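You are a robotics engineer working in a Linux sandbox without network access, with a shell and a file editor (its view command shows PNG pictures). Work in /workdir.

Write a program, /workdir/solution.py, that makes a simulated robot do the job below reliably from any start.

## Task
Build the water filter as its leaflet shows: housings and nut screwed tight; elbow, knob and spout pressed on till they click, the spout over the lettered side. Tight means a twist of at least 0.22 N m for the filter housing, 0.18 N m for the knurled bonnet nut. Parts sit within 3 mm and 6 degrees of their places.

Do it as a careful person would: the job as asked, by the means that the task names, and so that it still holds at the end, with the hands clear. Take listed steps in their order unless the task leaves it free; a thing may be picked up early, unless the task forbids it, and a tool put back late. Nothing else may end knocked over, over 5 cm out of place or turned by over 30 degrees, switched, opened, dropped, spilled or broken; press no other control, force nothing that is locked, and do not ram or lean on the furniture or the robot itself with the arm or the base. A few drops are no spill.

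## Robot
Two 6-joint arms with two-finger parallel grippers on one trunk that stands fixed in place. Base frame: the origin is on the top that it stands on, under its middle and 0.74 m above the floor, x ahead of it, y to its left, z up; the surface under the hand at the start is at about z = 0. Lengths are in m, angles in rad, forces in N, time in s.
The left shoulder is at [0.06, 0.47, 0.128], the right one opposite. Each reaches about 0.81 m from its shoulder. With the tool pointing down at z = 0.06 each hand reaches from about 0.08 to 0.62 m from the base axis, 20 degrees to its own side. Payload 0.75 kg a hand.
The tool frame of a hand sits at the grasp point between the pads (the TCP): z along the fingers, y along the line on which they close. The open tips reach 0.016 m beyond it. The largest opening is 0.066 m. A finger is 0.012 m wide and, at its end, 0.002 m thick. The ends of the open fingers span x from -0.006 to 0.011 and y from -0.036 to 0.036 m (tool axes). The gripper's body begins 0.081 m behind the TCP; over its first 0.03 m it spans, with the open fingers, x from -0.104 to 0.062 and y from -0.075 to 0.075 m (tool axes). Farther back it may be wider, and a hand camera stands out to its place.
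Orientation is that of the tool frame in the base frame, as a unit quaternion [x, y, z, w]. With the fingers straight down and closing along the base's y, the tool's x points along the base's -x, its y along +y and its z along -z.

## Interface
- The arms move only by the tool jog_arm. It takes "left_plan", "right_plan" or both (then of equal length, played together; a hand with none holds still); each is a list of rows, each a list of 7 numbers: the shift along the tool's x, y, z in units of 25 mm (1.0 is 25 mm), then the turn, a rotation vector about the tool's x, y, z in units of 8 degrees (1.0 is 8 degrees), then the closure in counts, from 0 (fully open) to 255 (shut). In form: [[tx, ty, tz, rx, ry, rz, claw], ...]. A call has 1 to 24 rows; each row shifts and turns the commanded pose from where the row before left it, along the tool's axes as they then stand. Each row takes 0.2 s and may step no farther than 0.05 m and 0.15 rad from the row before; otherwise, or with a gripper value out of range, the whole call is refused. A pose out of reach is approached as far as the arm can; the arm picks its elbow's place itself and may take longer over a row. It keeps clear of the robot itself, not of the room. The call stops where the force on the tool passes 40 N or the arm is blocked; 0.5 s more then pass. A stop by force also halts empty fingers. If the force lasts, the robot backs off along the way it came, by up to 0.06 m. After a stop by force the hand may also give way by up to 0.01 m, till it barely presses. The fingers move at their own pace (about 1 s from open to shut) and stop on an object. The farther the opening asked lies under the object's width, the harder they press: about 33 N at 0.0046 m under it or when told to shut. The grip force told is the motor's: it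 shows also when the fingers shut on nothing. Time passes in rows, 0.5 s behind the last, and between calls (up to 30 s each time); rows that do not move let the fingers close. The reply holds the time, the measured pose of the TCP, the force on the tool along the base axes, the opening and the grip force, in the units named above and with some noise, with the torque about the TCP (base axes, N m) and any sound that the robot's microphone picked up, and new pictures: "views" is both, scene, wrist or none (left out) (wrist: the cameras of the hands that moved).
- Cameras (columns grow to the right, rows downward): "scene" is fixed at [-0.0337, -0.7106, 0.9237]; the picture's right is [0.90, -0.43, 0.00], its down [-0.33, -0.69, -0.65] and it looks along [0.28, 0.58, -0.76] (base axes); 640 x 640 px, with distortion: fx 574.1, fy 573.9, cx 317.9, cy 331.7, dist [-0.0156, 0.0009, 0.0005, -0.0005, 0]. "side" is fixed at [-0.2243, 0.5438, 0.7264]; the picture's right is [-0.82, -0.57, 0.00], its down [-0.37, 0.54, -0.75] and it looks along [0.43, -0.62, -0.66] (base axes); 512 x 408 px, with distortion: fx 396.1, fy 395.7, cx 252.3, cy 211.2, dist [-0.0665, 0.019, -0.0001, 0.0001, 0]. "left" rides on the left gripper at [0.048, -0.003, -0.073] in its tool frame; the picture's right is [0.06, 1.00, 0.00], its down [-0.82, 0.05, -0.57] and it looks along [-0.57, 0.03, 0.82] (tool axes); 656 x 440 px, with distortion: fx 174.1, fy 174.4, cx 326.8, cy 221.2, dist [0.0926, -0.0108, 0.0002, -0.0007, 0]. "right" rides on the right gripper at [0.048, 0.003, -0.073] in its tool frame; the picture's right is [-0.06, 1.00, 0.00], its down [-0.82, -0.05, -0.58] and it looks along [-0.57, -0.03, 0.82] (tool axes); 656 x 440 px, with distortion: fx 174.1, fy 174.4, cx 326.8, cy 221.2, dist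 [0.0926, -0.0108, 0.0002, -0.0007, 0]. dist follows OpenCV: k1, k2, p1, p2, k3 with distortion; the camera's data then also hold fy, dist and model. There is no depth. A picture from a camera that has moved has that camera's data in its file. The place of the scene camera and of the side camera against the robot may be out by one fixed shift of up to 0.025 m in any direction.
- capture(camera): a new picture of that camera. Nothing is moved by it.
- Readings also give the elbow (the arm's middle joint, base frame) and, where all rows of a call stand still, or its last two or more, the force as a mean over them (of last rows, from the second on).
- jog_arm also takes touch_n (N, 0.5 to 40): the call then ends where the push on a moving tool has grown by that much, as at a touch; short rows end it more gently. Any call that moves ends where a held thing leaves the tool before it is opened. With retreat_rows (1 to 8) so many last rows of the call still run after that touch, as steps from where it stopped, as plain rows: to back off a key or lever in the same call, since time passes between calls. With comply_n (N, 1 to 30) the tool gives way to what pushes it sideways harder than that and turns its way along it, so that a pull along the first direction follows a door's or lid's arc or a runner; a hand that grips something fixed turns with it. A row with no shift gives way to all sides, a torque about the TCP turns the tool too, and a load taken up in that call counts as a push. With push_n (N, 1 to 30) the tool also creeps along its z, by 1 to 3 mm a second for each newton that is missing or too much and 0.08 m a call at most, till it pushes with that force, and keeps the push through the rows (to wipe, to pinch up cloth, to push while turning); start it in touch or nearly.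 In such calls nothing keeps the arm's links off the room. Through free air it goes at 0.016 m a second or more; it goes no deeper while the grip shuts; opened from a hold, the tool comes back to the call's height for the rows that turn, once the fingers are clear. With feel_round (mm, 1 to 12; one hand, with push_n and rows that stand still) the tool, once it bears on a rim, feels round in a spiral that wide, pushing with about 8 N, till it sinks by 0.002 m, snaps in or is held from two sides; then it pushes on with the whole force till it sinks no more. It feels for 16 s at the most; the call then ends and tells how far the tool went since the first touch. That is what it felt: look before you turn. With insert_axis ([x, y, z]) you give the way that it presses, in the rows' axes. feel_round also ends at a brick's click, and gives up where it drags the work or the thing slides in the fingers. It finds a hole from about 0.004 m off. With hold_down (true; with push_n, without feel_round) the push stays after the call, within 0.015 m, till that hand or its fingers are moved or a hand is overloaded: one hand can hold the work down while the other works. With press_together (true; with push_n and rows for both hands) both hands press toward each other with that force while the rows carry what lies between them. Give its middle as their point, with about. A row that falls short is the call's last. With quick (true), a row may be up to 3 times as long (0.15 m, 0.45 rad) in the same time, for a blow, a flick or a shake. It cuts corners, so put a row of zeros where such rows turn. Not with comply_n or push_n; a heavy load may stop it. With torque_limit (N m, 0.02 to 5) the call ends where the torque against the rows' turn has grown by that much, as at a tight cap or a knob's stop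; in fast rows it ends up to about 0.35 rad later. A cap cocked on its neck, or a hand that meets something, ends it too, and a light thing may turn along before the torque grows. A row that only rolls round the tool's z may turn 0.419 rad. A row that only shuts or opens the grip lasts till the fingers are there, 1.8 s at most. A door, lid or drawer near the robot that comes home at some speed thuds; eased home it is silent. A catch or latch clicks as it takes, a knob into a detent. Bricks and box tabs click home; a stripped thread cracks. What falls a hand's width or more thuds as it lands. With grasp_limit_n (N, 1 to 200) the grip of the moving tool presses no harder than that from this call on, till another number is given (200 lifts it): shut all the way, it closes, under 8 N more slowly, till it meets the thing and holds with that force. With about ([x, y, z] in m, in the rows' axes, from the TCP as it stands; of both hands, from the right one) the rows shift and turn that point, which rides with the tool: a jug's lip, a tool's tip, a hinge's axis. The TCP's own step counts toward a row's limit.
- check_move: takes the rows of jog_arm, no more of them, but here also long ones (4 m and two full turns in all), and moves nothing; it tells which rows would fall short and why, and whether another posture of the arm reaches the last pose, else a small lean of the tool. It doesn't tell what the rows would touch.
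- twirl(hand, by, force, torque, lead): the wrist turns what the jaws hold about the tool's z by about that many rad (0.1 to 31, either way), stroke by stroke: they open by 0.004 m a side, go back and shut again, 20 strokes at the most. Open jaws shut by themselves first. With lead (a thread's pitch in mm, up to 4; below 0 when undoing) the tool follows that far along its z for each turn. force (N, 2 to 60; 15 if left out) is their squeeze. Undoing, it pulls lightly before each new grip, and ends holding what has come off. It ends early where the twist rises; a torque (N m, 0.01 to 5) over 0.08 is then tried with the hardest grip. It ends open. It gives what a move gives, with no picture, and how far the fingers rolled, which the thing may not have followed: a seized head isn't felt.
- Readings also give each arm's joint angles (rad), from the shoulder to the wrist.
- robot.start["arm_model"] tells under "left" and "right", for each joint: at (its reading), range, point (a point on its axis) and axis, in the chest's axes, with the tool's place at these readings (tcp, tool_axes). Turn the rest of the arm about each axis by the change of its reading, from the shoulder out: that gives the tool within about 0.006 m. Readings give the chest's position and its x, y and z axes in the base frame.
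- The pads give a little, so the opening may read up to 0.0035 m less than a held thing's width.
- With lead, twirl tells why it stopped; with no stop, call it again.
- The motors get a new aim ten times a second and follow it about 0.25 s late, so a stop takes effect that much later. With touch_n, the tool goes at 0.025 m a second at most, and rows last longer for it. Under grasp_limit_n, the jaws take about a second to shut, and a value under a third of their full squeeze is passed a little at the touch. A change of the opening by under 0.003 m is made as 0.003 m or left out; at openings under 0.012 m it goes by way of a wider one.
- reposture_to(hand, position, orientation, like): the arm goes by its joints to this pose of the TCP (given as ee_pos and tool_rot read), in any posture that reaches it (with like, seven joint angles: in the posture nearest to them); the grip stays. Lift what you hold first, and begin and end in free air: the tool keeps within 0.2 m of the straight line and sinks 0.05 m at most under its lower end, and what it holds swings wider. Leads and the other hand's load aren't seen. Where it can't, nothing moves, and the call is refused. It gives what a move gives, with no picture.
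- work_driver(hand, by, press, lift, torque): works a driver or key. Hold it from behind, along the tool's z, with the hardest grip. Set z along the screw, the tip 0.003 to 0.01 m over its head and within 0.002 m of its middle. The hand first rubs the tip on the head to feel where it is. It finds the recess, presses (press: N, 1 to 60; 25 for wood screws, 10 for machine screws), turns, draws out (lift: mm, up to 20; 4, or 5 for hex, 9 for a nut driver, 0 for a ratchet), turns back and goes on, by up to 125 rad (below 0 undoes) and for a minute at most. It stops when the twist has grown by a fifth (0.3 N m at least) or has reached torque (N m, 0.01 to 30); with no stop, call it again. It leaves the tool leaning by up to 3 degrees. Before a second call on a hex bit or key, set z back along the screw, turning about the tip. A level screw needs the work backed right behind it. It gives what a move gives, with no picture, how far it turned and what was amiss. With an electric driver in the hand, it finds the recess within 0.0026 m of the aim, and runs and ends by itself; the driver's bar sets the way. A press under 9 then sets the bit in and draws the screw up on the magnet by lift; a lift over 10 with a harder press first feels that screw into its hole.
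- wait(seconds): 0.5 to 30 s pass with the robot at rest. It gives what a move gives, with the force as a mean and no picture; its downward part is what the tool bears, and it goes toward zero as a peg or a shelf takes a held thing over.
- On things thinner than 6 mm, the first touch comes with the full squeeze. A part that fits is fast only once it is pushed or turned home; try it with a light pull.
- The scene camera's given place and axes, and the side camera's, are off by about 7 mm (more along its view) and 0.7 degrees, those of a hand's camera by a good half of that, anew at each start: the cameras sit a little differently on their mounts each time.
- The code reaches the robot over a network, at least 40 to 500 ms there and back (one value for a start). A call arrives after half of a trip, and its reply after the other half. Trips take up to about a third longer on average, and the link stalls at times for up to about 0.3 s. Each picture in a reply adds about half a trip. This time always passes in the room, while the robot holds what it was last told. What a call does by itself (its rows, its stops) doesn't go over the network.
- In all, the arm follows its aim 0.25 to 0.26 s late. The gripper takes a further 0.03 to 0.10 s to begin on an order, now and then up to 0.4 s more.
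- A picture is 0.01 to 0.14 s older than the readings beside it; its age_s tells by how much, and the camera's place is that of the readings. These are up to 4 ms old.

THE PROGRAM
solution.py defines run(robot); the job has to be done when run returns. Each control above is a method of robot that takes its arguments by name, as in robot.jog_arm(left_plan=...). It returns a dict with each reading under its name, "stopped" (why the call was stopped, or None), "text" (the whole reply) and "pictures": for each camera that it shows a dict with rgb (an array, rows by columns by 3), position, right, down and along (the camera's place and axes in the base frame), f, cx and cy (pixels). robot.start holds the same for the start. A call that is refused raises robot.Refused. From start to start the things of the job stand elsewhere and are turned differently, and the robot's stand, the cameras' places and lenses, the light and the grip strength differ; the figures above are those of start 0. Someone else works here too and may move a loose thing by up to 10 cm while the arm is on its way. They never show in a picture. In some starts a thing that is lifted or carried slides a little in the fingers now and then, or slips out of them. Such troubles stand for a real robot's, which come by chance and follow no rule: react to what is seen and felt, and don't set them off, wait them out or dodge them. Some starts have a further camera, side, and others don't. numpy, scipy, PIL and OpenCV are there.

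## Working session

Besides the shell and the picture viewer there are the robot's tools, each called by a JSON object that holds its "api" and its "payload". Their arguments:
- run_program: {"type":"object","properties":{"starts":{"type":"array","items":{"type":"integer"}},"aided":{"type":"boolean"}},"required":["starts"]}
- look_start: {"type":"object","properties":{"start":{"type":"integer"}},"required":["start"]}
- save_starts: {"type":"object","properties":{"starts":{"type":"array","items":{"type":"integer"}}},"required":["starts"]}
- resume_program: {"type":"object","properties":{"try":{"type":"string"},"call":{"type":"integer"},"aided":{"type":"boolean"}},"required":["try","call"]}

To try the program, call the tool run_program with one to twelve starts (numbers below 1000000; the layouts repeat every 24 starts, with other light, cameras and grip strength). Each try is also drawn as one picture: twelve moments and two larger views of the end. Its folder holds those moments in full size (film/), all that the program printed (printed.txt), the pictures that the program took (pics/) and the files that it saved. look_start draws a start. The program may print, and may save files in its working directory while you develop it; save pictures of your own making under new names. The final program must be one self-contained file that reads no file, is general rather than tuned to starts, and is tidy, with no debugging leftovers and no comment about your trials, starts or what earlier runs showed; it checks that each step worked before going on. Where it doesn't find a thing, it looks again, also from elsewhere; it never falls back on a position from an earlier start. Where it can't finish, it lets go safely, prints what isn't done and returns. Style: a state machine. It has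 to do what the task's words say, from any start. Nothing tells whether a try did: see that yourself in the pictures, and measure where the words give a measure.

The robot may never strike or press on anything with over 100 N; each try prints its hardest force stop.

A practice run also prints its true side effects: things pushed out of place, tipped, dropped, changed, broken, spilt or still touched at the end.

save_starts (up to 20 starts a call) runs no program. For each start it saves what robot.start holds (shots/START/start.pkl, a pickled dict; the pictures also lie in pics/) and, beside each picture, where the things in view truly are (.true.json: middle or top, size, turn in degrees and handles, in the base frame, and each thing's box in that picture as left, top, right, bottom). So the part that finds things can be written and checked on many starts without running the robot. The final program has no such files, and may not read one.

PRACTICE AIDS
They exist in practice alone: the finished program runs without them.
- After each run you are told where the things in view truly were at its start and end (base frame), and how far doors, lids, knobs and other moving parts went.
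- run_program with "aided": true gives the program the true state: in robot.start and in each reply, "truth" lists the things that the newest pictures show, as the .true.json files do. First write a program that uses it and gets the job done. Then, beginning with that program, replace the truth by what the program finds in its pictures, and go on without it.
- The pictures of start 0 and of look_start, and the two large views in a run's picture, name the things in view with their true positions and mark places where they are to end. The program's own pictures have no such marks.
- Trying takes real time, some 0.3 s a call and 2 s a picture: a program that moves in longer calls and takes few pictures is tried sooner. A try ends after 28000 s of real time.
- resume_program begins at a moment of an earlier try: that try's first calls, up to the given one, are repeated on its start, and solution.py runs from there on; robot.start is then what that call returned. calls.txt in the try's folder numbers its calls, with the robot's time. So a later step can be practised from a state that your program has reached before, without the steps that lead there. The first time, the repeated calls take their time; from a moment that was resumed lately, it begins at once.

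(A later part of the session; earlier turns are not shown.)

```bash
cd /workdir; cat src/h_steps.py src/g_search.py
```

```text
# -------------------------------------------------------------- the leaflet


@dataclass
class Step:
    """How one part goes in. Heights are those of its foot over the table, in MM."""

    kind: str
    station: float       # its place along the base
    clear: float         # from here down it has to go straight
    entry: float         # here it meets the mouth of its seat
    caught: float        # from here down it is surely in
    seat: float
    squeeze: float       # N
    force: float = 12    # N, with which it is set in
    lowest: float = 0    # where it is let go because the fingers cannot follow
    press: tuple = ()    # the fingers' gap and their height over its foot when they press it home
    clicks: bool = False
    torque: float = 0    # N m


@dataclass(frozen=True)
class Grip:
    """Where the fingers take a part, in MM."""

    tips: float                        # the fingertips' height over its foot
    width: float                       # between the fingers
    aside: float = 0                   # how far from its axis they meet
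    spins: tuple = range(0, 360, 15)   # the turns that the hand may have on it, in degrees

    def tool(self, spin, lean):
        """The tool's pose in the part's axes."""
        axes = pointing(0, lean)
        pads = [0, self.aside * MM, (self.tips + 3 * abs(np.cos(lean)) + 6 * abs(np.sin(lean))) * MM]
        return spun(spin) @ pose(pads - axes @ PINCH, axes)

    def fills(self, gap):
        return abs(gap / MM - self.width) < 1.2 + 0.05 * self.width


@dataclass
class Plan:
    """One way to take a part and to put it in or down."""

    cost: float
    arm: Arm
    grip: Grip
    spin: float                # of the hand on the part
    lean: float
    turn: float = 0.0          # of the part in its seat
    rest: np.ndarray = None    # where it is set down, if it cannot go straight to its seat

    def hold(self):
        return self.grip.tool(self.spin, self.lean)


STEPS = [
    Step("check valve", INLET, 54, 54, 52, 30, 12, force=5, lowest=49),
    Step("elbow", INLET, 54, 54, 50, 43, 30, force=26, press=(3, 35), clicks=True),
    *[Step("gasket", x, 56, 45, 47, 30, 10, force=3, lowest=44.5, press=(51, 5)) for x in (SEDIMENT, CARBON)],
    Step("sediment cartridge", SEDIMENT, 56, 56, 50, 44, 20),
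    Step("carbon cartridge", CARBON, 56, 56, 50, 44, 20),
    *[Step("stopper", x, 129, 129, 126.5, 120, 25, press=(3, 22)) for x in (SEDIMENT, CARBON)],
    *[Step("housing", x, 142, 44, 42.7, 35, 33, force=8, torque=0.22) for x in (CARBON, SEDIMENT)],
    Step("valve core", TAP, 52, 52, 49, 30, 33, lowest=41.5, press=(0, 46)),
    Step("bonnet nut", TAP, 76, 66, 51, 43.5, 33, force=6, torque=0.18),
    Step("knob", TAP, 76, 76, 73.5, 66, 30, force=26, press=(12, 23), clicks=True),
    Step("collar", OUTLET, 46, 46, 42, 30, 25, force=8),
    Step("spout", OUTLET, 46, 46, 43.3, 32, 33, force=32, clicks=True),
]
GRIPS = {    # the first one is for a part that stands, the others are for one that has fallen over
    "check valve": [Grip(5.3, 10.7), Grip(0.5, 10.7)],
    "elbow": [Grip(17, 16.6, 0, (0, 180)), Grip(20, 32.3, 7.7, (90,)), Grip(20, 32.3, -7.7, (-90,))],
    "gasket": [Grip(0, 4.3, 26.7)],
    "sediment cartridge": [Grip(72, 32.5), Grip(36, 32.5)],
    "carbon cartridge": [Grip(72, 32.5), Grip(36, 32.5)],
    "stopper": [Grip(13.5, 12.7), Grip(4, 24.7)],
    "housing": [Grip(119, 36.6), Grip(64, 56.5)],
    "valve core": [Grip(12, 14.6), Grip(8, 14.6)],
    "bonnet nut": [Grip(2.5, 32.8), Grip(0.5, 32.8)],
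    "knob": [Grip(12, 29), Grip(10, 29)],
    "collar": [Grip(4, 33), Grip(2, 33)],
    "spout": [Grip(39, 9.9, 0, (-90, -86, -94, -82, -98)), Grip(39, 9.9, 0, (0, 180)), Grip(62, 9.9, 0, (0, 180))],
}
# ------------------------------------------------------------------ search

TABLE = np.mgrid[-100:520:4, -620:500:4, 0:1].T[0] * MM
CONVINCING = {    # the likeness that proves a thing from the lookouts, in the order in which they are sought
    "gasket": 0.3, "rack": 0.3, "housing": 0.3, "carbon cartridge": 0.3, "sediment cartridge": 0.3, "knob": 0.4,
    "check valve": 0.2, "valve core": 0.25, "stopper": 0.35, "elbow": 0.26, "spout": 0.38, "bonnet nut": 0.4,
    "collar": 0.25}


def ground(points, others):
    """The points, set down on the table or on the plate of the base or rack."""
    points = points * [1, 1, 0]
    for thing in others:
        if thing.kind in ("base", "rack"):
            plate = thing.shape.solids[0]
            over = (abs(carry(inverse(thing.place), points))[..., :2] < plate.half[:2]).all(-1)
            points[over, 2] = plate.place[2, 3] + plate.half[2]
    return points


def nearness(view, points):
    return np.minimum(0.3 / norm(points - view.camera()[:3, 3]), 1.2) ** 4


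def visibility(view, point, others):
    """How well the view shows the surroundings of a point."""
    camera, points = view.camera(), point + np.vstack([grid(0.01, 0.01), grid(0.03, 0.03) + Z * 0.03])
    free = sample(view.free, view.pixels(carry(inverse(camera), points[None])))[0]
    return free.any() and np.mean(free * unhidden(points, pose(), camera[:3, 3], others)) ** 2 * nearness(view, point)


def best_views(views, point, others):
    ranks = {view: visibility(view, point, others) for view in views}
    return [view for view in sorted(views, key=ranks.get, reverse=True)[:4] if ranks[view] > 0.03]


def unexplained(view, others):
    """The pixels that show none of the known things, or only the flat top of one."""
    mask = view.free.copy()
    for thing in others:
        for solid in thing.shape.solids:
            points = carry(inverse(view.camera()) @ thing.place @ solid.place, solid.hull)
            points = points[points[:, 2] > 0.01]
            if len(points):
                cv2.polylines(mask, [view.polygon(points)], True, 0, 7)
                if thing.kind == "leaflet" or not isinstance(solid, Slab):
                    cv2.fillConvexPoly(mask, view.polygon(points), 0)
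    return mask


def spots(views, shape, heights, others):
    """Places over which the views agree on something unknown of the shape's colour, the likeliest first."""
    floor = ground(TABLE, others)
    total, weight = np.log(0.02) * 0.2, 0.2
    for view in views:
        mask = unexplained(view, others)
        cue = cv2.GaussianBlur(ramp(cv2.magnitude(*cv2.split(view.edge_map(1.0))[:2]), 0.3, 0.9) * mask, (0, 0), 3)
        if shape.colours - {"steel"}:
            cue = (cue + 0.25) * np.max([view.colour_map(colour) for colour in shape.colours], axis=0)
        for height in heights:
            pixels = view.pixels(carry(inverse(view.camera()), floor + Z * height).astype(np.float32))
            clear = sample(mask, pixels) * nearness(view, floor) / len(heights)
            total += clear * np.log(sample(cv2.GaussianBlur(cue, (0, 0), 2), pixels) + 0.02)
            weight += clear
    size = np.ptp(shape.hull, axis=0)[:2].min()
    odds = cv2.GaussianBlur(np.exp(total / weight), (0, 0), size / 0.016)
    while odds.max() > 0.035:
        spot = floor.reshape(-1, 3)[odds.argmax()]
        odds[norm((floor - spot)[..., :2]) < size / 2 + 0.012] = 0
        yield spot


def find_leaflet(views, others):
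    """The leaflet stands at the far side of the table and faces the robot."""
    shape, found = SHAPES["leaflet"], []
    for y in (-0.4, -0.2, 0, 0.2, 0.4):
        near = best_views(views, np.array([0.4, y, 0.02]), others)
        guesses = [pose([0.4, y, 0]) @ spun(angle * DEG) for angle in range(-15, 16, 3)]
        if near:
            _, place = slide(near, shape, guesses, grid(0.11, 8 * MM), others, 2.0)[0]
            place, _ = fit(near, shape, place, (10, 10, 0.1, 0.1, 0.1, 3), others, reaches=(8, 6, 4, 3, 2))
            found.append((likeness(views, shape, place, others=others)[0], place))
    return ranked(found)[0]


def polish(views, shape, place, others, span):
    """Tips the shape by up to span degrees and spins it, to where it matches best."""
    for step in (span, span / 2, span / 4):
        foot = carry(place, Z * shape.peg)
        tipped = [about(foot, turn(vector * DEG)) @ place for vector in grid(step, step / 3) if norm(vector) < 1.1 * step]
        _, place = slide(views, shape, tipped, grid(4 * MM, 2 * MM), others, 2.0)[0]
        spins = [place @ spun(angle * DEG) for angle in np.linspace(-6, 6, 25) * step ** 2 / span]
        _, place = slide(views, shape, spins, grid(4 * MM, 2 * MM), others, 2.0)[0]
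    return place


def examine(views, shape, spot, rests, others):
    """The best match of the shape near the spot, in one of the given rests, as (likeness, place)."""
    views, found = best_views(views, spot + Z * 0.01, others), []
    for rest in rests * bool(views):
        hull = carry(rest, shape.hull)
        if spot[2] + hull[:, 2].min() < -MM:
            continue
        span = norm(hull[hull[:, 2] < 0.035, :2]).max()
        count = 1 if shape.round and abs(rest[2, 2]) > 0.99 else int(np.clip(span / (2 * MM), 24, 60))
        places = [pose(spot) @ spun(2 * np.pi * k / count) @ rest for k in range(count)]
        found += slide(views, shape, places, grid(span + 8 * MM, max(2 * MM, span / 16)), others, 2.0)[:2]
    fits = [fit(views, shape, place, (5, 5, 1, 0.1, 0.1, 8), others, reaches=(5, 3, 2, 2))[0]
            for _, place in ranked(found)[:3]]
    fits = [place for place in fits if not any(other.distance(carry(place, shape.middle[None])) < 0 for other in others)]
    return (slide(views, shape, fits, np.zeros((1, 3)), others) + [(0, None)])[0]


def stands(kind):
    """The places in which a thing stands: a peg in a hole of the rack, a gasket on its rest or off it."""
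    return [pose(Z * height) for height in ((0.012, 0) if kind == "gasket" else (-SHAPES[kind].peg,))]


def leads(views, shape, rests, others):
    """Where the shape may be, in one of the given rests, as (likeness, place), best first."""
    levels, found = min((carry(rest, shape.hull)[:, 2] for rest in rests), key=np.ptp), [(0, None)]
    heights = np.linspace(max(levels.min(), 0), min(levels.max(), 0.1), 5)[1::2]
    for count, spot in enumerate(spots(views, shape, heights, others)):
        found = ranked(found + [examine(views, shape, spot, rests, others)])
        if found[0][0] > 0.6 - 0.04 * count:
            break
    return found


def guesses(views, thing, others):
    """The few likeliest places of a thing that may stand or lie."""
    places = []
    for score, place in ranked(leads(views, thing.shape, stands(thing.kind), others)
                               + leads(views, thing.shape, thing.shape.falls(), others)):
        if score > 0.12 and all(norm(carry(place - other, thing.shape.middle)) > 0.015 for other in places):
            note("  lead", round(score, 2), np.round(carry(place, thing.shape.middle) / MM), round(tilt(place) / DEG))  #D
            places.append(place)
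    return places[:3]


def survey(room, views):
    """Places all things that stand as they should."""
    unknown = {kind: [thing for thing in room.things if thing.kind == kind] for kind in ("leaflet", *CONVINCING)}
    score, place = find_leaflet(views, room.around())
    unknown["leaflet"][0].place = place if score > 0.2 else None
    for kind, enough in CONVINCING.items():
        for thing in unknown[kind]:
            score, place = leads(views, thing.shape, stands(kind)[:1], room.around())[0]
            thing.place = place if score > enough else None
            note("found", kind, round(score, 2), place is not None and np.round(place[:3, 3] / MM))  #D
    first, second = unknown["gasket"]
    if first.place is not None and second.place is not None:    # their rests lie in line
        along = spun(np.arctan2(*(first.place - second.place)[1::-1, 3]))
        first.place, second.place = (pose(thing.place[:3, 3]) @ along for thing in (first, second))
    pair = unknown["carbon cartridge"] + unknown["sediment cartridge"]
    places, others = [thing.place for thing in pair], room.around(*pair)
    pair[0].place, pair[1].place = max(places, places[::-1], key=lambda order: sum(
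        likeness(best_views(views, place[:3, 3], others), thing.shape, place, others=others)[0]
        for thing, place in zip(pair, order) if place is not None))


def identify(views, thing, others):
    """How the thing truly stands, leans or lies near its supposed place, as (likeness, place)."""
    shape, (foot, middle) = thing.shape, ground(np.array([thing.place[:3, 3], thing.middle()]), others)
    found = ranked([examine(views, shape, foot, stands(thing.kind), others)]
                   + [examine(views, shape, middle, [rest], others) for rest in shape.falls()])
    note("  rests", [(round(s, 2), p is not None and round(tilt(p) / DEG)) for s, p in found])  #D
    for place in [thing.place] + [place for score, place in found[:2] if score > 0]:
        place = fit(views, shape, polish(views, shape, place, others, 30), (3, 3, 3, 4, 4, 6), others)[0]
        found.append((0.85 * likeness(views, shape, place, others=others)[0], place))
        note("  polished", round(found[-1][0], 2), round(tilt(place) / DEG))  #D
    return ranked(found)[0]
```

```bash
cd /workdir; sed -n 275,335p src/i_job.py; cat dev/hooks.py; cat dev/bt.py; cat dev/res.py; cat build.py
```

```text
        place, pinch = tool @ self.held, tool @ pose(PINCH)
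        guesses = [pinch @ pose(axes=turn(vector * DEG)) @ inverse(pinch) @ place for vector in turns]
        starts = slide([view], shape, guesses, grid(span, MM, tool[:3, 0], tool[:3, 2]))
        fits = [fit([view], shape, place, slack, frame=pinch, start=start)[0] for _, start in starts[:3]]
        score, best = slide([view], shape, fits, np.zeros((1, 3)))[0]
        note("hold", np.round(to_twist(inverse(pinch) @ best @ inverse(place) @ pinch) / np.repeat([MM, DEG], 3), 1), np.round([likeness([view], shape, place)[0], score], 2), "gap", view.gap)  #D
        return score, inverse(tool) @ best

    def check_hold(self, view):
        """Sees whether the part has slid in the fingers since they shut."""
        if not self.plan.grip.fills(view.gap):
            raise Trouble("it is no longer held as it was taken")
        score, held = self.swung(view, self.sketch, [Y * a for a in range(-24, 25, 4)], 10 * MM, (4, 0.4, 4, 1, 6, 1.5))
        if score > 1.25 * likeness([view], self.sketch, view.tool() @ self.held)[0] + 0.08:
            note("SLID")  #D
            self.held = held
        self.part.place = view.tool() @ self.held

    def press_once(self, avoid):
        """Presses on the part with the fingertips; gives the height at which it sits and the hand's turn."""
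        step, (gap, top) = self.step, self.step.press
        face, choices = carry(self.part.place, Z * top * MM), []
        for arm, lean, yaw in product(self.arms, LEANS, np.arange(0, 360, 30) * DEG):
            point = np.array([(3.5 - 6 * np.sign(lean) * (gap > 0)) * MM, 0, FINGERTIP])    # where the tips touch
            tool = pose(face, pointing(yaw, lean)) @ pose(-point)
            cost = abs(lean) / (5 * DEG) + sum(4 * np.cos(yaw - other) ** 2 for other in avoid) + (arm is not self.arm)
            choices.append((cost + self.room.effort(arm, raised(tool, -0.01), 0.03, gap * MM, self.part), arm, tool, point))
        cost, arm, tool, point = min(choices, key=lambda choice: choice[0])
        note("PRESS", arm.name, round(cost, 1), round(np.arcsin(tool[2, 0]) / DEG))  #D
        self.use(arm)
        self.track_base(self.hover(raised(tool, 0.018), gap))
        face = carry(self.part.place, Z * top * MM)
        arm.move(pose(face + Z * 8 * MM, tool[:3, :3]) @ pose(-point), 4 * MM)
        self.creep(point, face + Z * 2 * MM)
        height = self.sink(point, step.seat + top - 5, 30, face) - top
        note("  pressed", round(height, 1), arm.force)  #D
        arm.move(raised(arm.tool(), 0.025))
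        return height, heading(tool)

    def twist(self, spins, lean):
        """Turns the gripped part on its axis, bearing down lightly; gives the twist at the end."""
        arm, tools = self.arm, [self.part.place @ self.plan.grip.tool(spin, lean) for spin in spins]
        level = carry(arm.tool() - tools[0], PINCH)[2]
        arm.follow([arm.nearest(raised(tool, level)) for tool in tools], push=3)
        note("  turn", round(spins[-1] / DEG), np.round(carry(inverse(self.target(0, 0)) @ arm.tool(), PINCH) / MM, 1), "T", round(-arm.torque @ arm.tool()[:3, 2], 2), arm.force, arm.gap, arm.squeeze)  #D
        return -arm.torque @ arm.tool()[:3, 2]

    def stroke(self, stages, lean, squeeze, limit):
        """Grips, turns by stages till the twist reaches the limit and lets go; gives the greatest twist."""
        arm, most = self.arm, 0
        self.creep(PINCH, carry(self.part.place @ self.plan.grip.tool(stages[0][0], lean), PINCH))
        arm.set_opening(0)
        arm.send([], rest=1, grasp_limit_n=squeeze)
        if not self.plan.grip.fills(arm.gap):
            raise Trouble("the fingers did not close on it")
        for spins in stages:
            most = max(most, self.twist(spins, lean))
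            if most > limit:
                break
        self.let_go()
        return most
# ======== development hooks
import resource,pickle,time,traceback,base64,zlib
np.set_printoptions(suppress=True,linewidth=200,precision=3)
LOG=[];SNAPS=[];CHECK={};NF=None;T0=time.time();N0=0
NAMES={'base':'filter base','rack':'fittings rack','check valve':'green check valve','elbow':'inlet elbow','gasket':'red gasket','sediment cartridge':'pleated sediment cartridge','carbon cartridge':'carbon cartridge','stopper':'cartridge stopper','housing':'filter housing','valve core':'brass valve core','bonnet nut':'knurled bonnet nut','knob':'blue tap knob','collar':'spout collar','spout':'gooseneck spout'}
def note(*a): print('[%d]'%(len(LOG)-1+N0),*a,file=NF,flush=True)
def log(tag,r):
    d={k:v for k,v in r.items() if k!='pictures'};d['pictures']={c:dict(p) for c,p in r.get('pictures',{}).items()}
    for p in d['pictures'].values(): p['png']=cv2.imencode('.png',p.pop('rgb'))[1]
    d['tag']=tag;LOG.append(d)
    extra=[l for l in r['text'].splitlines() if not l.startswith(('t:','left_','right_','chest','left joints','right joints'))] if tag not in('start','check_move') else []
    if extra: note('SAID',' | '.join(extra)[:300])
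class Proxy:
    def __init__(s,robot): s.robot=robot;s.start=robot.start;s.Refused=robot.Refused;log('start',s.start)
    def __getattr__(s,n):
        def f(**k):
            r=getattr(s.robot,n)(**k);log(n,r);LOG[-1]['args']=k;return r
        return f
def truths(kind,last=False):
    out=[]
    for e in LOG[::-1]:
        for t in e.get('truth') or []:
            if t['name']==NAMES[kind] and all(norm(np.subtract(t['centre'],o['centre']))>.02 for o in out): out.append(t)
        if last and e['pictures']: break
    return out
def tplace(kind,t):
    off={'elbow':[7.5,0,0],'spout':[0,20.5,0]}.get(kind,[0,0,0])
    return pose([*t['centre'][:2],t['foot_top_z'][0]])@spun(t['yaw']*DEG)@pose(np.array(off)*MM)
def snap(job,view,tag,part=None):
    part=part or job.part
    SNAPS.append(dict(i=view.index,arm=view.arm.name,errors=view.arm.errors.copy(),balance=view.arm.balance,tag=tag,part=job.room.things.index(part),things=[(t.kind,t.place) for t in job.room.things]))
    b=truths('base');p=truths(part.kind,True)
    if b and p and part.place is not None and tag!='close':
        t=min(p,key=lambda t:norm(t['centre']-part.middle()));B=tplace('base',b[0])
        note('  TRUE',tag,np.round(carry(inverse(B),np.array(t['centre']))/MM,1),t['foot_top_z'],'yaw',t['yaw']-b[0]['yaw'],'tilt',t['tilt'],'| mine',np.round(carry(inverse(job.base.place),part.middle())/MM,1),round(tilt(part.place)/DEG),'| base',b[0]['centre'][:2],b[0]['yaw'])
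_init=View.__init__
def _vi(s,*a): _init(s,*a);s.index=len(LOG)-1
View.__init__=_vi
def freeze(job):
    T=job.room.things
    def enc(v):
        if isinstance(v,Thing): return ('T',T.index(v))
        if isinstance(v,Arm): return ('A',job.arms.index(v))
        if isinstance(v,Step): return ('S',STEPS.index(v))
        if isinstance(v,View): return ('V',None)
        if isinstance(v,Plan): return ('P',enc(vars(v)))
        if isinstance(v,Grip): return ('G',vars(v))
        if isinstance(v,tuple): return ('U',[enc(x) for x in v])
        if isinstance(v,Shape): return ('W',v.solids[0].skin[:2])
        if isinstance(v,list): return ('L',[enc(x) for x in v if not isinstance(x,View)])
        if isinstance(v,dict): return ('D',[(enc(a),enc(b)) for a,b in v.items()])
        return ('V',copy.deepcopy(v))
    return dict(job={k:enc(v) for k,v in vars(job).items() if k not in('room','robot')},tours=job.room.tours,places=[t.place for t in T],arms=[{k:enc(v) for k,v in vars(a).items() if k!='robot'} for a in job.arms])
def thaw(job,c):
    T=job.room.things
    def dec(e):
        k,v=e
        return Plan(**dec(v)) if k=='P' else Grip(**v) if k=='G' else tuple(map(dec,v)) if k=='U' else Shape(Wires(*v)) if k=='W' else T[v] if k=='T' else job.arms[v] if k=='A' else STEPS[v] if k=='S' else [dec(x) for x in v] if k=='L' else {dec(a):dec(b) for a,b in v} if k=='D' else v
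    for k,v in c['job'].items(): setattr(job,k,dec(v))
    for t,p in zip(T,c['places']): t.place=p
    for a,d in zip(job.arms,c['arms']): vars(a).update({k:dec(v) for k,v in d.items()})
    job.room.tours=c['tours'];return getattr(job,c['state'])
class Halt(BaseException): pass
def halt(job,name): return False
def checkpoint(job,state):
    CHECK[len(LOG)-1+N0]=dict(freeze(job),state=state.__name__);note('==',state.__name__,job.step.kind if job.step else '','t',LOG[-1].get('t'),'real',round(time.time()-T0),'cpu',round(time.process_time()),'MB',resource.getrusage(0).ru_maxrss//1000)
    if halt(job,state.__name__): raise Halt
RESUME=None
def resumed(job):
    global N0
    if RESUME: N0,c=pickle.loads(zlib.decompress(base64.b64decode(RESUME)));return thaw(job,c)
def main(job): job.run()
def run(robot):
    global NF
    NF=open('notes.txt','w');job=Job(Proxy(robot))
    try: main(job)
    except Halt: pass
    except Exception: note(traceback.format_exc());print(traceback.format_exc()[-70:])
    finally: pickle.dump(LOG,open('log.pkl','wb'));pickle.dump(dict(snaps=SNAPS,check=CHECK),open('snaps.pkl','wb'))
"""base tracking from perturbed starts: how often it lands off the best optimum"""
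from lib import *
import multiprocessing as mp
SL=(4,4,1,.15,.15,2);S=SHAPES['base']
def old(v,last,O):
    _,st=slide([v],S,[last@spun(a*DEG) for a in(-2,0,2)],grid(8*MM,2*MM),O,2.)[0];return fit([v],S,last,SL,O,start=st,reaches=(6,4,3,2,2))[0]
def new(v,last,O):
    sts=[p for _,p in slide([v],S,[last@spun(a*DEG) for a in(-2,-1,0,1,2)],grid(8*MM,2*MM),O,2.)[:2]]
    return slide([v],S,[fit([v],S,last,SL,O,start=st,reaches=r)[0] for st,r in zip([last]+sts,((4,3,2,2),(6,4,3,2,2),(4,3,2,2)))],np.zeros((1,3)),O)[0][1]
def new2(v,last,O):
    sts=[p for _,p in slide([v],S,[raised(last,h*MM)@spun(a*DEG) for a in(-2,-1,0,1,2) for h in(-1.5,1.5)],grid(8*MM,1.33*MM),O,1.)[:3]]
    return slide([v],S,[fit([v],S,last,SL,O,start=st)[0] for st in [last]+sts],np.zeros((1,3)),O)[0][1]
def one(s):
    R=[];rng=np.random.default_rng(s)
    for v,p,T in snaps(23,s,'near'):
        b=[t for t in T if t.kind=='base'][0];O=[t for t in T if t is not b];x=X*carry(inverse(b.place),p.middle())[0]+Z*.05
        F=[[f(v,l,O) for f in(old,new,new2)] for l in [b.place@from_twist(rng.normal(size=6)*[1.5*MM,1.5*MM,MM,.002,.002,.006]) for _ in range(3)]]
        sc=np.array([[likeness([v],S,q,others=O)[0] for q in r] for r in F]);P=np.array([[carry(q,x) for q in r] for r in F]);best=P.reshape(-1,3)[sc.argmax()]
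        R.append(np.c_[norm((P-best)[...,:2])/MM,sc.max()-sc])
        if R[-1][:,2].max()>1: print(s,v.name,sc[:,2],R[-1][:,2],norm((best-carry(b.place,x))[:2])/MM)
    return np.vstack(R)
R=np.vstack(mp.Pool(2).map(one,[25,31,35,36,38]));print(len(R));print((R[:,:3]>1).mean(0),(R[:,:3]>2).mean(0),R.mean(0),R.max(0))
"""python dev/res.py RUN START CALL [state] -> dev/_resume.py"""
import sys,glob,pickle,zlib,base64
d=glob.glob(f'/workdir/runs/{int(sys.argv[1]):03d}_start{sys.argv[2]}')[0];n=int(sys.argv[3]);c=pickle.load(open(d+'/snaps.pkl','rb'))['check'][n]
if len(sys.argv)>4:c['state']=sys.argv[4]
open('/workdir/dev/_resume.py','w').write('RESUME=%r\n'%base64.b64encode(zlib.compress(pickle.dumps((n,c)))));print(d,c['state'])
"""python build.py [final | dev [extra.py]]: joins src/*.py into solution.py; lines ending in #D are for development only."""
import sys,glob,re
def text(dev):
    t='\n\n'.join(open(f).read().strip('\n')+'\n' for f in sorted(glob.glob('/workdir/src/?_*.py')))
    if not dev: t=''.join(l for l in t.splitlines(True) if not l.rstrip().endswith('#D'))
    return t
if __name__=='__main__':
    dev=sys.argv[1]!='final';t=text(dev)
    if dev: t+='\n\n'+open('/workdir/dev/hooks.py').read()+''.join('\n'+open(f).read() for f in sys.argv[2:])
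    open('/workdir/solution.py','w').write(t);compile(t,'solution.py','exec');print(len(t.splitlines()),'lines')
```

```bash
cd /workdir; cat src/c_vision.py src/a_geometry.py
```

```text
# ------------------------------------------------------------------ vision

EDGE_NOISE = 0.5                                           # pixels
VIEW_NOISE = np.array([0.3 * MM] * 3 + [0.0015] * 3)       # what calibration leaves in a camera's pose


def ramp(value, low, high):
    return np.clip((value - low) / (high - low), 0, 1)


def colour_map(rgb, colour):
    """How much each pixel has the named colour, from 0 to 1."""
    red, green, blue = cv2.split(cv2.GaussianBlur(rgb.astype(np.float32), (0, 0), 0.8))

    def over(a, b):
        return (a - b) / (a + b + 20)

    warmth = over(red, blue)
    return {
        "blue": lambda: ramp(warmth, -0.08, -0.22),
        "glass": lambda: ramp(warmth, 0.04, -0.04),
        "red": lambda: ramp(over(red, green), 0.16, 0.26),
        "green": lambda: ramp(over(green, np.maximum(red, blue)), 0.01, 0.1),
        "brass": lambda: ramp(over(green, blue), 0.18, 0.3),
        "brown": lambda: ramp(abs(over(red, green) - 0.13), 0.06, 0.03),
        "pale": lambda: ramp(abs(warmth), 0.17, 0.07) * ramp(green, 50, 90),
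        "grey": lambda: ramp(abs(warmth + 0.02), 0.14, 0.07) * ramp(green, 210, 160),
        "steel": lambda: ramp(abs(warmth), 0.15, 0.08),
        "black": lambda: ramp(green, 100, 60),
    }[colour]()


class View:
    """One picture of a hand camera, with the readings that place it."""

    def __init__(self, picture, arm):
        self.arm, self.joints, self.gap, self.rgb = arm, arm.joints, arm.gap, picture["rgb"]
        left, _, right = np.linalg.svd(np.c_[picture["right"], picture["down"], picture["along"]])
        self.mount = inverse(arm.forward(arm.joints)) @ pose(picture["position"], left @ right)
        self.focus = np.array([picture["f"], picture.get("fy", picture["f"])])
        self.centre = np.array([picture["cx"], picture["cy"]])
        self.distortion = picture.get("dist", [0] * 5)
        self.free = self.beside_fingers()

    def tool(self):
        return self.arm.tool(self.joints)

    def camera_in_tool(self):
        error = self.arm.errors[6:12]
        return pose(self.mount[:3, 3] + error[:3], turn(error[3:]) @ self.mount[:3, :3])

    def camera(self):
        return self.tool() @ self.camera_in_tool()

    def pixels(self, points):
        """Where points given in the camera's axes lie in the picture."""
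        depth = np.maximum(points[..., 2], 1e-4)
        a, b = points[..., 0] / depth, points[..., 1] / depth
        k1, k2, p1, p2, k3 = self.distortion
        square = np.minimum(a * a + b * b, 5)
        gain = 1 + square * (k1 + square * (k2 + square * k3)) + np.clip(2 * (p1 * b + p2 * a), -0.1, 0.1)
        return np.stack([a * gain + p2 * square, b * gain + p1 * square], -1) * self.focus + self.centre

    def polygon(self, points):
        """The convex outline in the picture of points given in the camera's axes."""
        return cv2.convexHull(np.clip(self.pixels(points), -2000, 2000).round().astype(np.int32))

    def beside_fingers(self):
        covered = np.zeros(self.rgb.shape[:2], np.uint8)
        for side in (-1, 1):
            corners = carry(inverse(self.camera_in_tool()), finger_corners(self.gap, side))
            for piece in (corners[:8], corners[4:]):
                cv2.fillConvexPoly(covered, self.polygon(piece), 1)
        return 1 - cv2.dilate(covered, np.ones((7, 7))).astype(np.float32)

    @lru_cache(6)
    def lab(self):
        lab = cv2.cvtColor(self.rgb.astype(np.float32) / 255, cv2.COLOR_RGB2Lab)
        return cv2.GaussianBlur(lab * np.float32([1, 1.5, 1.5]), (0, 0), 0.6)

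    @lru_cache(12)
    def edge_map(self, blur):
        """The direction of the edges as (cos, sin) of twice its angle, shorter where they are faint."""
        smooth = cv2.GaussianBlur(self.lab(), (0, 0), 0.6)
        gx, gy = cv2.Sobel(smooth, -1, 1, 0) / 8, cv2.Sobel(smooth, -1, 0, 1) / 8
        xx, xy, yy = (sum(cv2.split(product)) for product in (gx * gx, gx * gy, gy * gy))
        weight = self.free / (xx + yy + 6)
        return cv2.GaussianBlur(cv2.merge([(xx - yy) * weight, 2 * xy * weight, self.free]), (0, 0), blur)

    @lru_cache(20)
    def colour_map(self, colour):
        return colour_map(self.rgb * self.arm.balance, colour) * self.free

    def nearest_edges(self, pixels, normals, reach):
        """How far along each normal the likeliest edge lies, and how strong it is."""
        steps = np.arange(-reach - 1, reach + 1.01, 0.5)
        lines = pixels[:, None] + steps[:, None] * normals[:, None]
        across = (normals[:, ::-1] * [1, -1])[:, None]
        profile = sum(sample(self.lab(), lines + s * across, cv2.INTER_CUBIC) for s in (-1, 0, 1)) / 3
        slope = norm(profile[:, 2:] - profile[:, :-2])
        before, here, after, steps = slope[:, :-2], slope[:, 1:-1], slope[:, 2:], steps[2:-2]
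        strength = here * ((here >= before) & (here > after) & (here > 0.8))
        offsets = steps + np.clip((before - after) / np.minimum(before - 2 * here + after, -1e-6), -1, 1) / 4
        best = (strength / (strength + 4) * np.exp(-2 * (steps / reach) ** 2)).argmax(1)
        rows = np.arange(len(best))
        return offsets[rows, best], strength[rows, best]


def sample(image, pixels, method=cv2.INTER_LINEAR):
    return cv2.remap(image, pixels.astype(np.float32), None, method)


def unhidden(points, place, eye, others):
    points = carry(place, points)
    points = points + unit(eye - points) * 1.5 * MM
    seen = np.ones(len(points), bool)
    for other in others:
        seen &= ~other.hides(points, eye)
    return seen


def trace(view, shape, place, others):
    """The outline as the view should show it: points, their pixels, normals and weights."""
    camera = view.camera()
    points, tangents = shape.outline(carry(inverse(place), camera[:3, 3]))
    seen = unhidden(points, place, camera[:3, 3], others)
    points, tangents, into = points[seen], tangents[seen], inverse(camera) @ place
    pixels = view.pixels(carry(into, points))
    along = (view.pixels(carry(into, points + tangents / 100)) - pixels) * 100
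    return points, pixels, unit(along)[:, ::-1] * [-1, 1], np.minimum(norm(along) / 3, 1)


def match(view, shape, place, shifts, others=(), blur=1.0):
    """For each shift of the place: sums of edge match, its weight, colour match and its weight."""
    camera = view.camera()
    into, moves = inverse(camera) @ place, (shifts @ camera[:3, :3])[:, None].astype(np.float32)
    sums = np.zeros((4, len(shifts)))
    points, _, normals, weights = trace(view, shape, place, others)
    if len(points):
        found = sample(view.edge_map(blur), view.pixels(carry(into, points).astype(np.float32) + moves))
        nx, ny = normals.T
        sums[0] = found[..., 0] @ (weights * (nx * nx - ny * ny)) + found[..., 1] @ (weights * 2 * nx * ny)
        sums[1] = found[..., 2] @ weights
    points, colours = shape.patches(carry(inverse(place), camera[:3, 3]))
    seen = unhidden(points, place, camera[:3, 3], others)
    for colour in set(colours[seen]):
        pixels = view.pixels(carry(into, points[seen & (colours == colour)]).astype(np.float32) + moves)
        sums[2] += sample(view.colour_map(colour), pixels).sum(1)
        sums[3] += sample(view.free, pixels).sum(1)
    return sums


def likeness(views, shape, place, shifts=np.zeros((1, 3)), others=(), blur=1.0):
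    """How well the pictures show the shape at each shift of the place, from 0 to 1."""
    edges, length, colour, area = sum(match(view, shape, place, shifts, others, blur) for view in views)
    if not shape.colours:
        return edges / (length + 5)
    return edges / (length + 5) * (0.2 + 0.8 * colour / (area + 1))


def evidence(view, shape, place, frame, others, reach):
    """What a view tells of a twist of the shape in the frame: information matrix and vector."""
    points, pixels, normals, weights = trace(view, shape, place, others)
    if not len(points):
        return np.zeros((6, 6)), np.zeros(6)
    offsets, strength = view.nearest_edges(pixels, normals, reach)
    weights = weights * sample(view.free, pixels[None])[0] * strength / (strength + 3)
    weights = weights / (1 + (offsets / (0.3 * reach)) ** 2) / EDGE_NOISE ** 2
    into, points = inverse(view.camera()) @ frame, carry(inverse(frame) @ place, points)
    slopes = np.array([((view.pixels(carry(into @ from_twist(step), points)) - pixels) * normals).sum(1)
                       for step in np.eye(6) * 1e-5]) / 1e-5
    information, pull = (slopes * weights) @ slopes.T, slopes @ (weights * offsets)
    eye = inverse(into)[:3, 3]
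    lever = np.eye(6)
    lever[:3, 3:] = np.cross(eye, np.eye(3)).T
    noise = (lever * VIEW_NOISE ** 2) @ lever.T
    depth = (points.mean(0) - eye) * 0.2 / max(norm(pixels - pixels.mean(0)).mean(), 1)    # blur alters sizes
    noise[:3, :3] += np.outer(depth, depth)
    damping = np.linalg.inv(np.eye(6) + information @ noise)
    return damping @ information, damping @ pull


def fit(views, shape, place, slack, others=(), frame=None, start=None, reaches=(4, 3, 2, 2, 2)):
    """Moves the shape onto the pictures' edges; gives its place and the information on it.

    slack is how far it is expected to lie from the given place, in MM and degrees
    along the axes of the frame. The search begins at start, if that is given.
    """
    frame = pose(place[:3, 3]) if frame is None else frame
    local, prior = inverse(frame) @ place, np.diag((np.array(slack) * np.repeat([MM, DEG], 3)) ** -2.0)
    moved = frame if start is None else start @ inverse(local)
    for reach in reaches:
        parts = [evidence(view, shape, moved @ local, moved, others, reach) for view in views]
        information = sum(part[0] for part in parts)
        pull = sum(part[1] for part in parts) - prior @ to_twist(inverse(frame) @ moved)
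        moved = moved @ from_twist(np.linalg.solve(information + prior, pull))
    return from_twist(to_twist(moved @ local)), information


def sketch(view, shape, place):
    """The shape's outline drawn onto the edges that this view shows, so that the thing can be known again."""
    points, pixels, normals, weights = trace(view, shape, place, ())
    offsets, strength = view.nearest_edges(pixels, normals, 4)
    into = inverse(view.camera()) @ place
    across = np.c_[normals, 0 * offsets] * carry(into, points)[:, 2:] / view.focus[0]
    weights = weights * sample(view.free, pixels[None])[0] * ramp(strength, 1, 5)
    return Shape(Wires(points + (across * offsets[:, None]) @ into[:3, :3],
                       (np.cross(Z, across) * 3 * weights[:, None]) @ into[:3, :3]))


def grid(span, step, first=X, second=Y):
    steps = np.arange(-round(span / step), round(span / step) + 1) * step
    return (steps[:, None, None] * first + steps[:, None] * second).reshape(-1, 3)


def ranked(found):
    return sorted(found, key=lambda item: -item[0])


def slide(views, shape, places, shifts, others=(), blur=1.0):
    """The best shift of each of the places, as (likeness, place), best first."""
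    found = []
    for place in places:
        scores = likeness(views, shape, place, shifts, others, blur)
        found.append((scores.max(), pose(shifts[scores.argmax()]) @ place))
    return ranked(found)
"""Builds the water filter of the leaflet with two arms and their hand cameras.

The arms' readings are first calibrated against the filter base. Each part is then
found by matching its model to the pictures, picked, measured in the fingers, set
in, fastened and looked at again. The class Job at the end is the state machine.
Poses are 4 x 4 matrices in the base frame; lengths are metres unless marked MM.
"""
import copy
import re
from dataclasses import dataclass, replace
from functools import lru_cache
from itertools import product

import cv2
import numpy as np
from scipy.optimize import least_squares
from scipy.spatial import ConvexHull
from scipy.spatial.transform import Rotation

# ---------------------------------------------------------------- geometry

MM = 0.001
DEG = np.pi / 180
X, Y, Z = np.eye(3)


def turn(vector):
    """The rotation matrix of a rotation vector."""
    return cv2.Rodrigues(np.asarray(vector, float))[0]


def pose(at=(0, 0, 0), axes=np.eye(3)):
    result = np.eye(4)
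    result[:3, :3], result[:3, 3] = axes, at
    return result


def spun(angle):
    return pose(axes=turn(Z * angle))


def inverse(place):
    return pose(-place[:3, 3] @ place[:3, :3], place[:3, :3].T)


def carry(place, points):
    return points @ place[:3, :3].T + place[:3, 3]


def raised(place, height):
    return pose(Z * height) @ place


def from_twist(twist):
    return pose(twist[:3], turn(twist[3:]))


def to_twist(place):
    return np.r_[place[:3, 3], Rotation.from_matrix(place[:3, :3]).as_rotvec()]


def norm(vectors):
    return np.linalg.norm(vectors, axis=-1)


def unit(vectors):
    return vectors / (norm(vectors)[..., None] + 1e-12)


def wrap(angle):
    return (angle + np.pi) % (2 * np.pi) - np.pi


def heading(place):
    return np.arctan2(place[1, 0], place[0, 0])


def tilt(place):
    return np.arccos(np.clip(place[2, 2], -1, 1))


def swing(start, end):
    """The shortest rotation that takes one direction into another."""
    across = np.cross(start, end) + Y * 1e-9
    return turn(unit(across * 1e6) * np.arctan2(norm(across), start @ end))


def about(point, axes):
    """The motion that turns things about a point."""
    return pose(point, axes) @ pose(-point)


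def pointing(yaw, lean=0.0):
    """Tool axes with the fingers down; a lean below 0 lowers the camera's side."""
    return turn(Z * yaw) @ turn(Y * (np.pi + lean))
```

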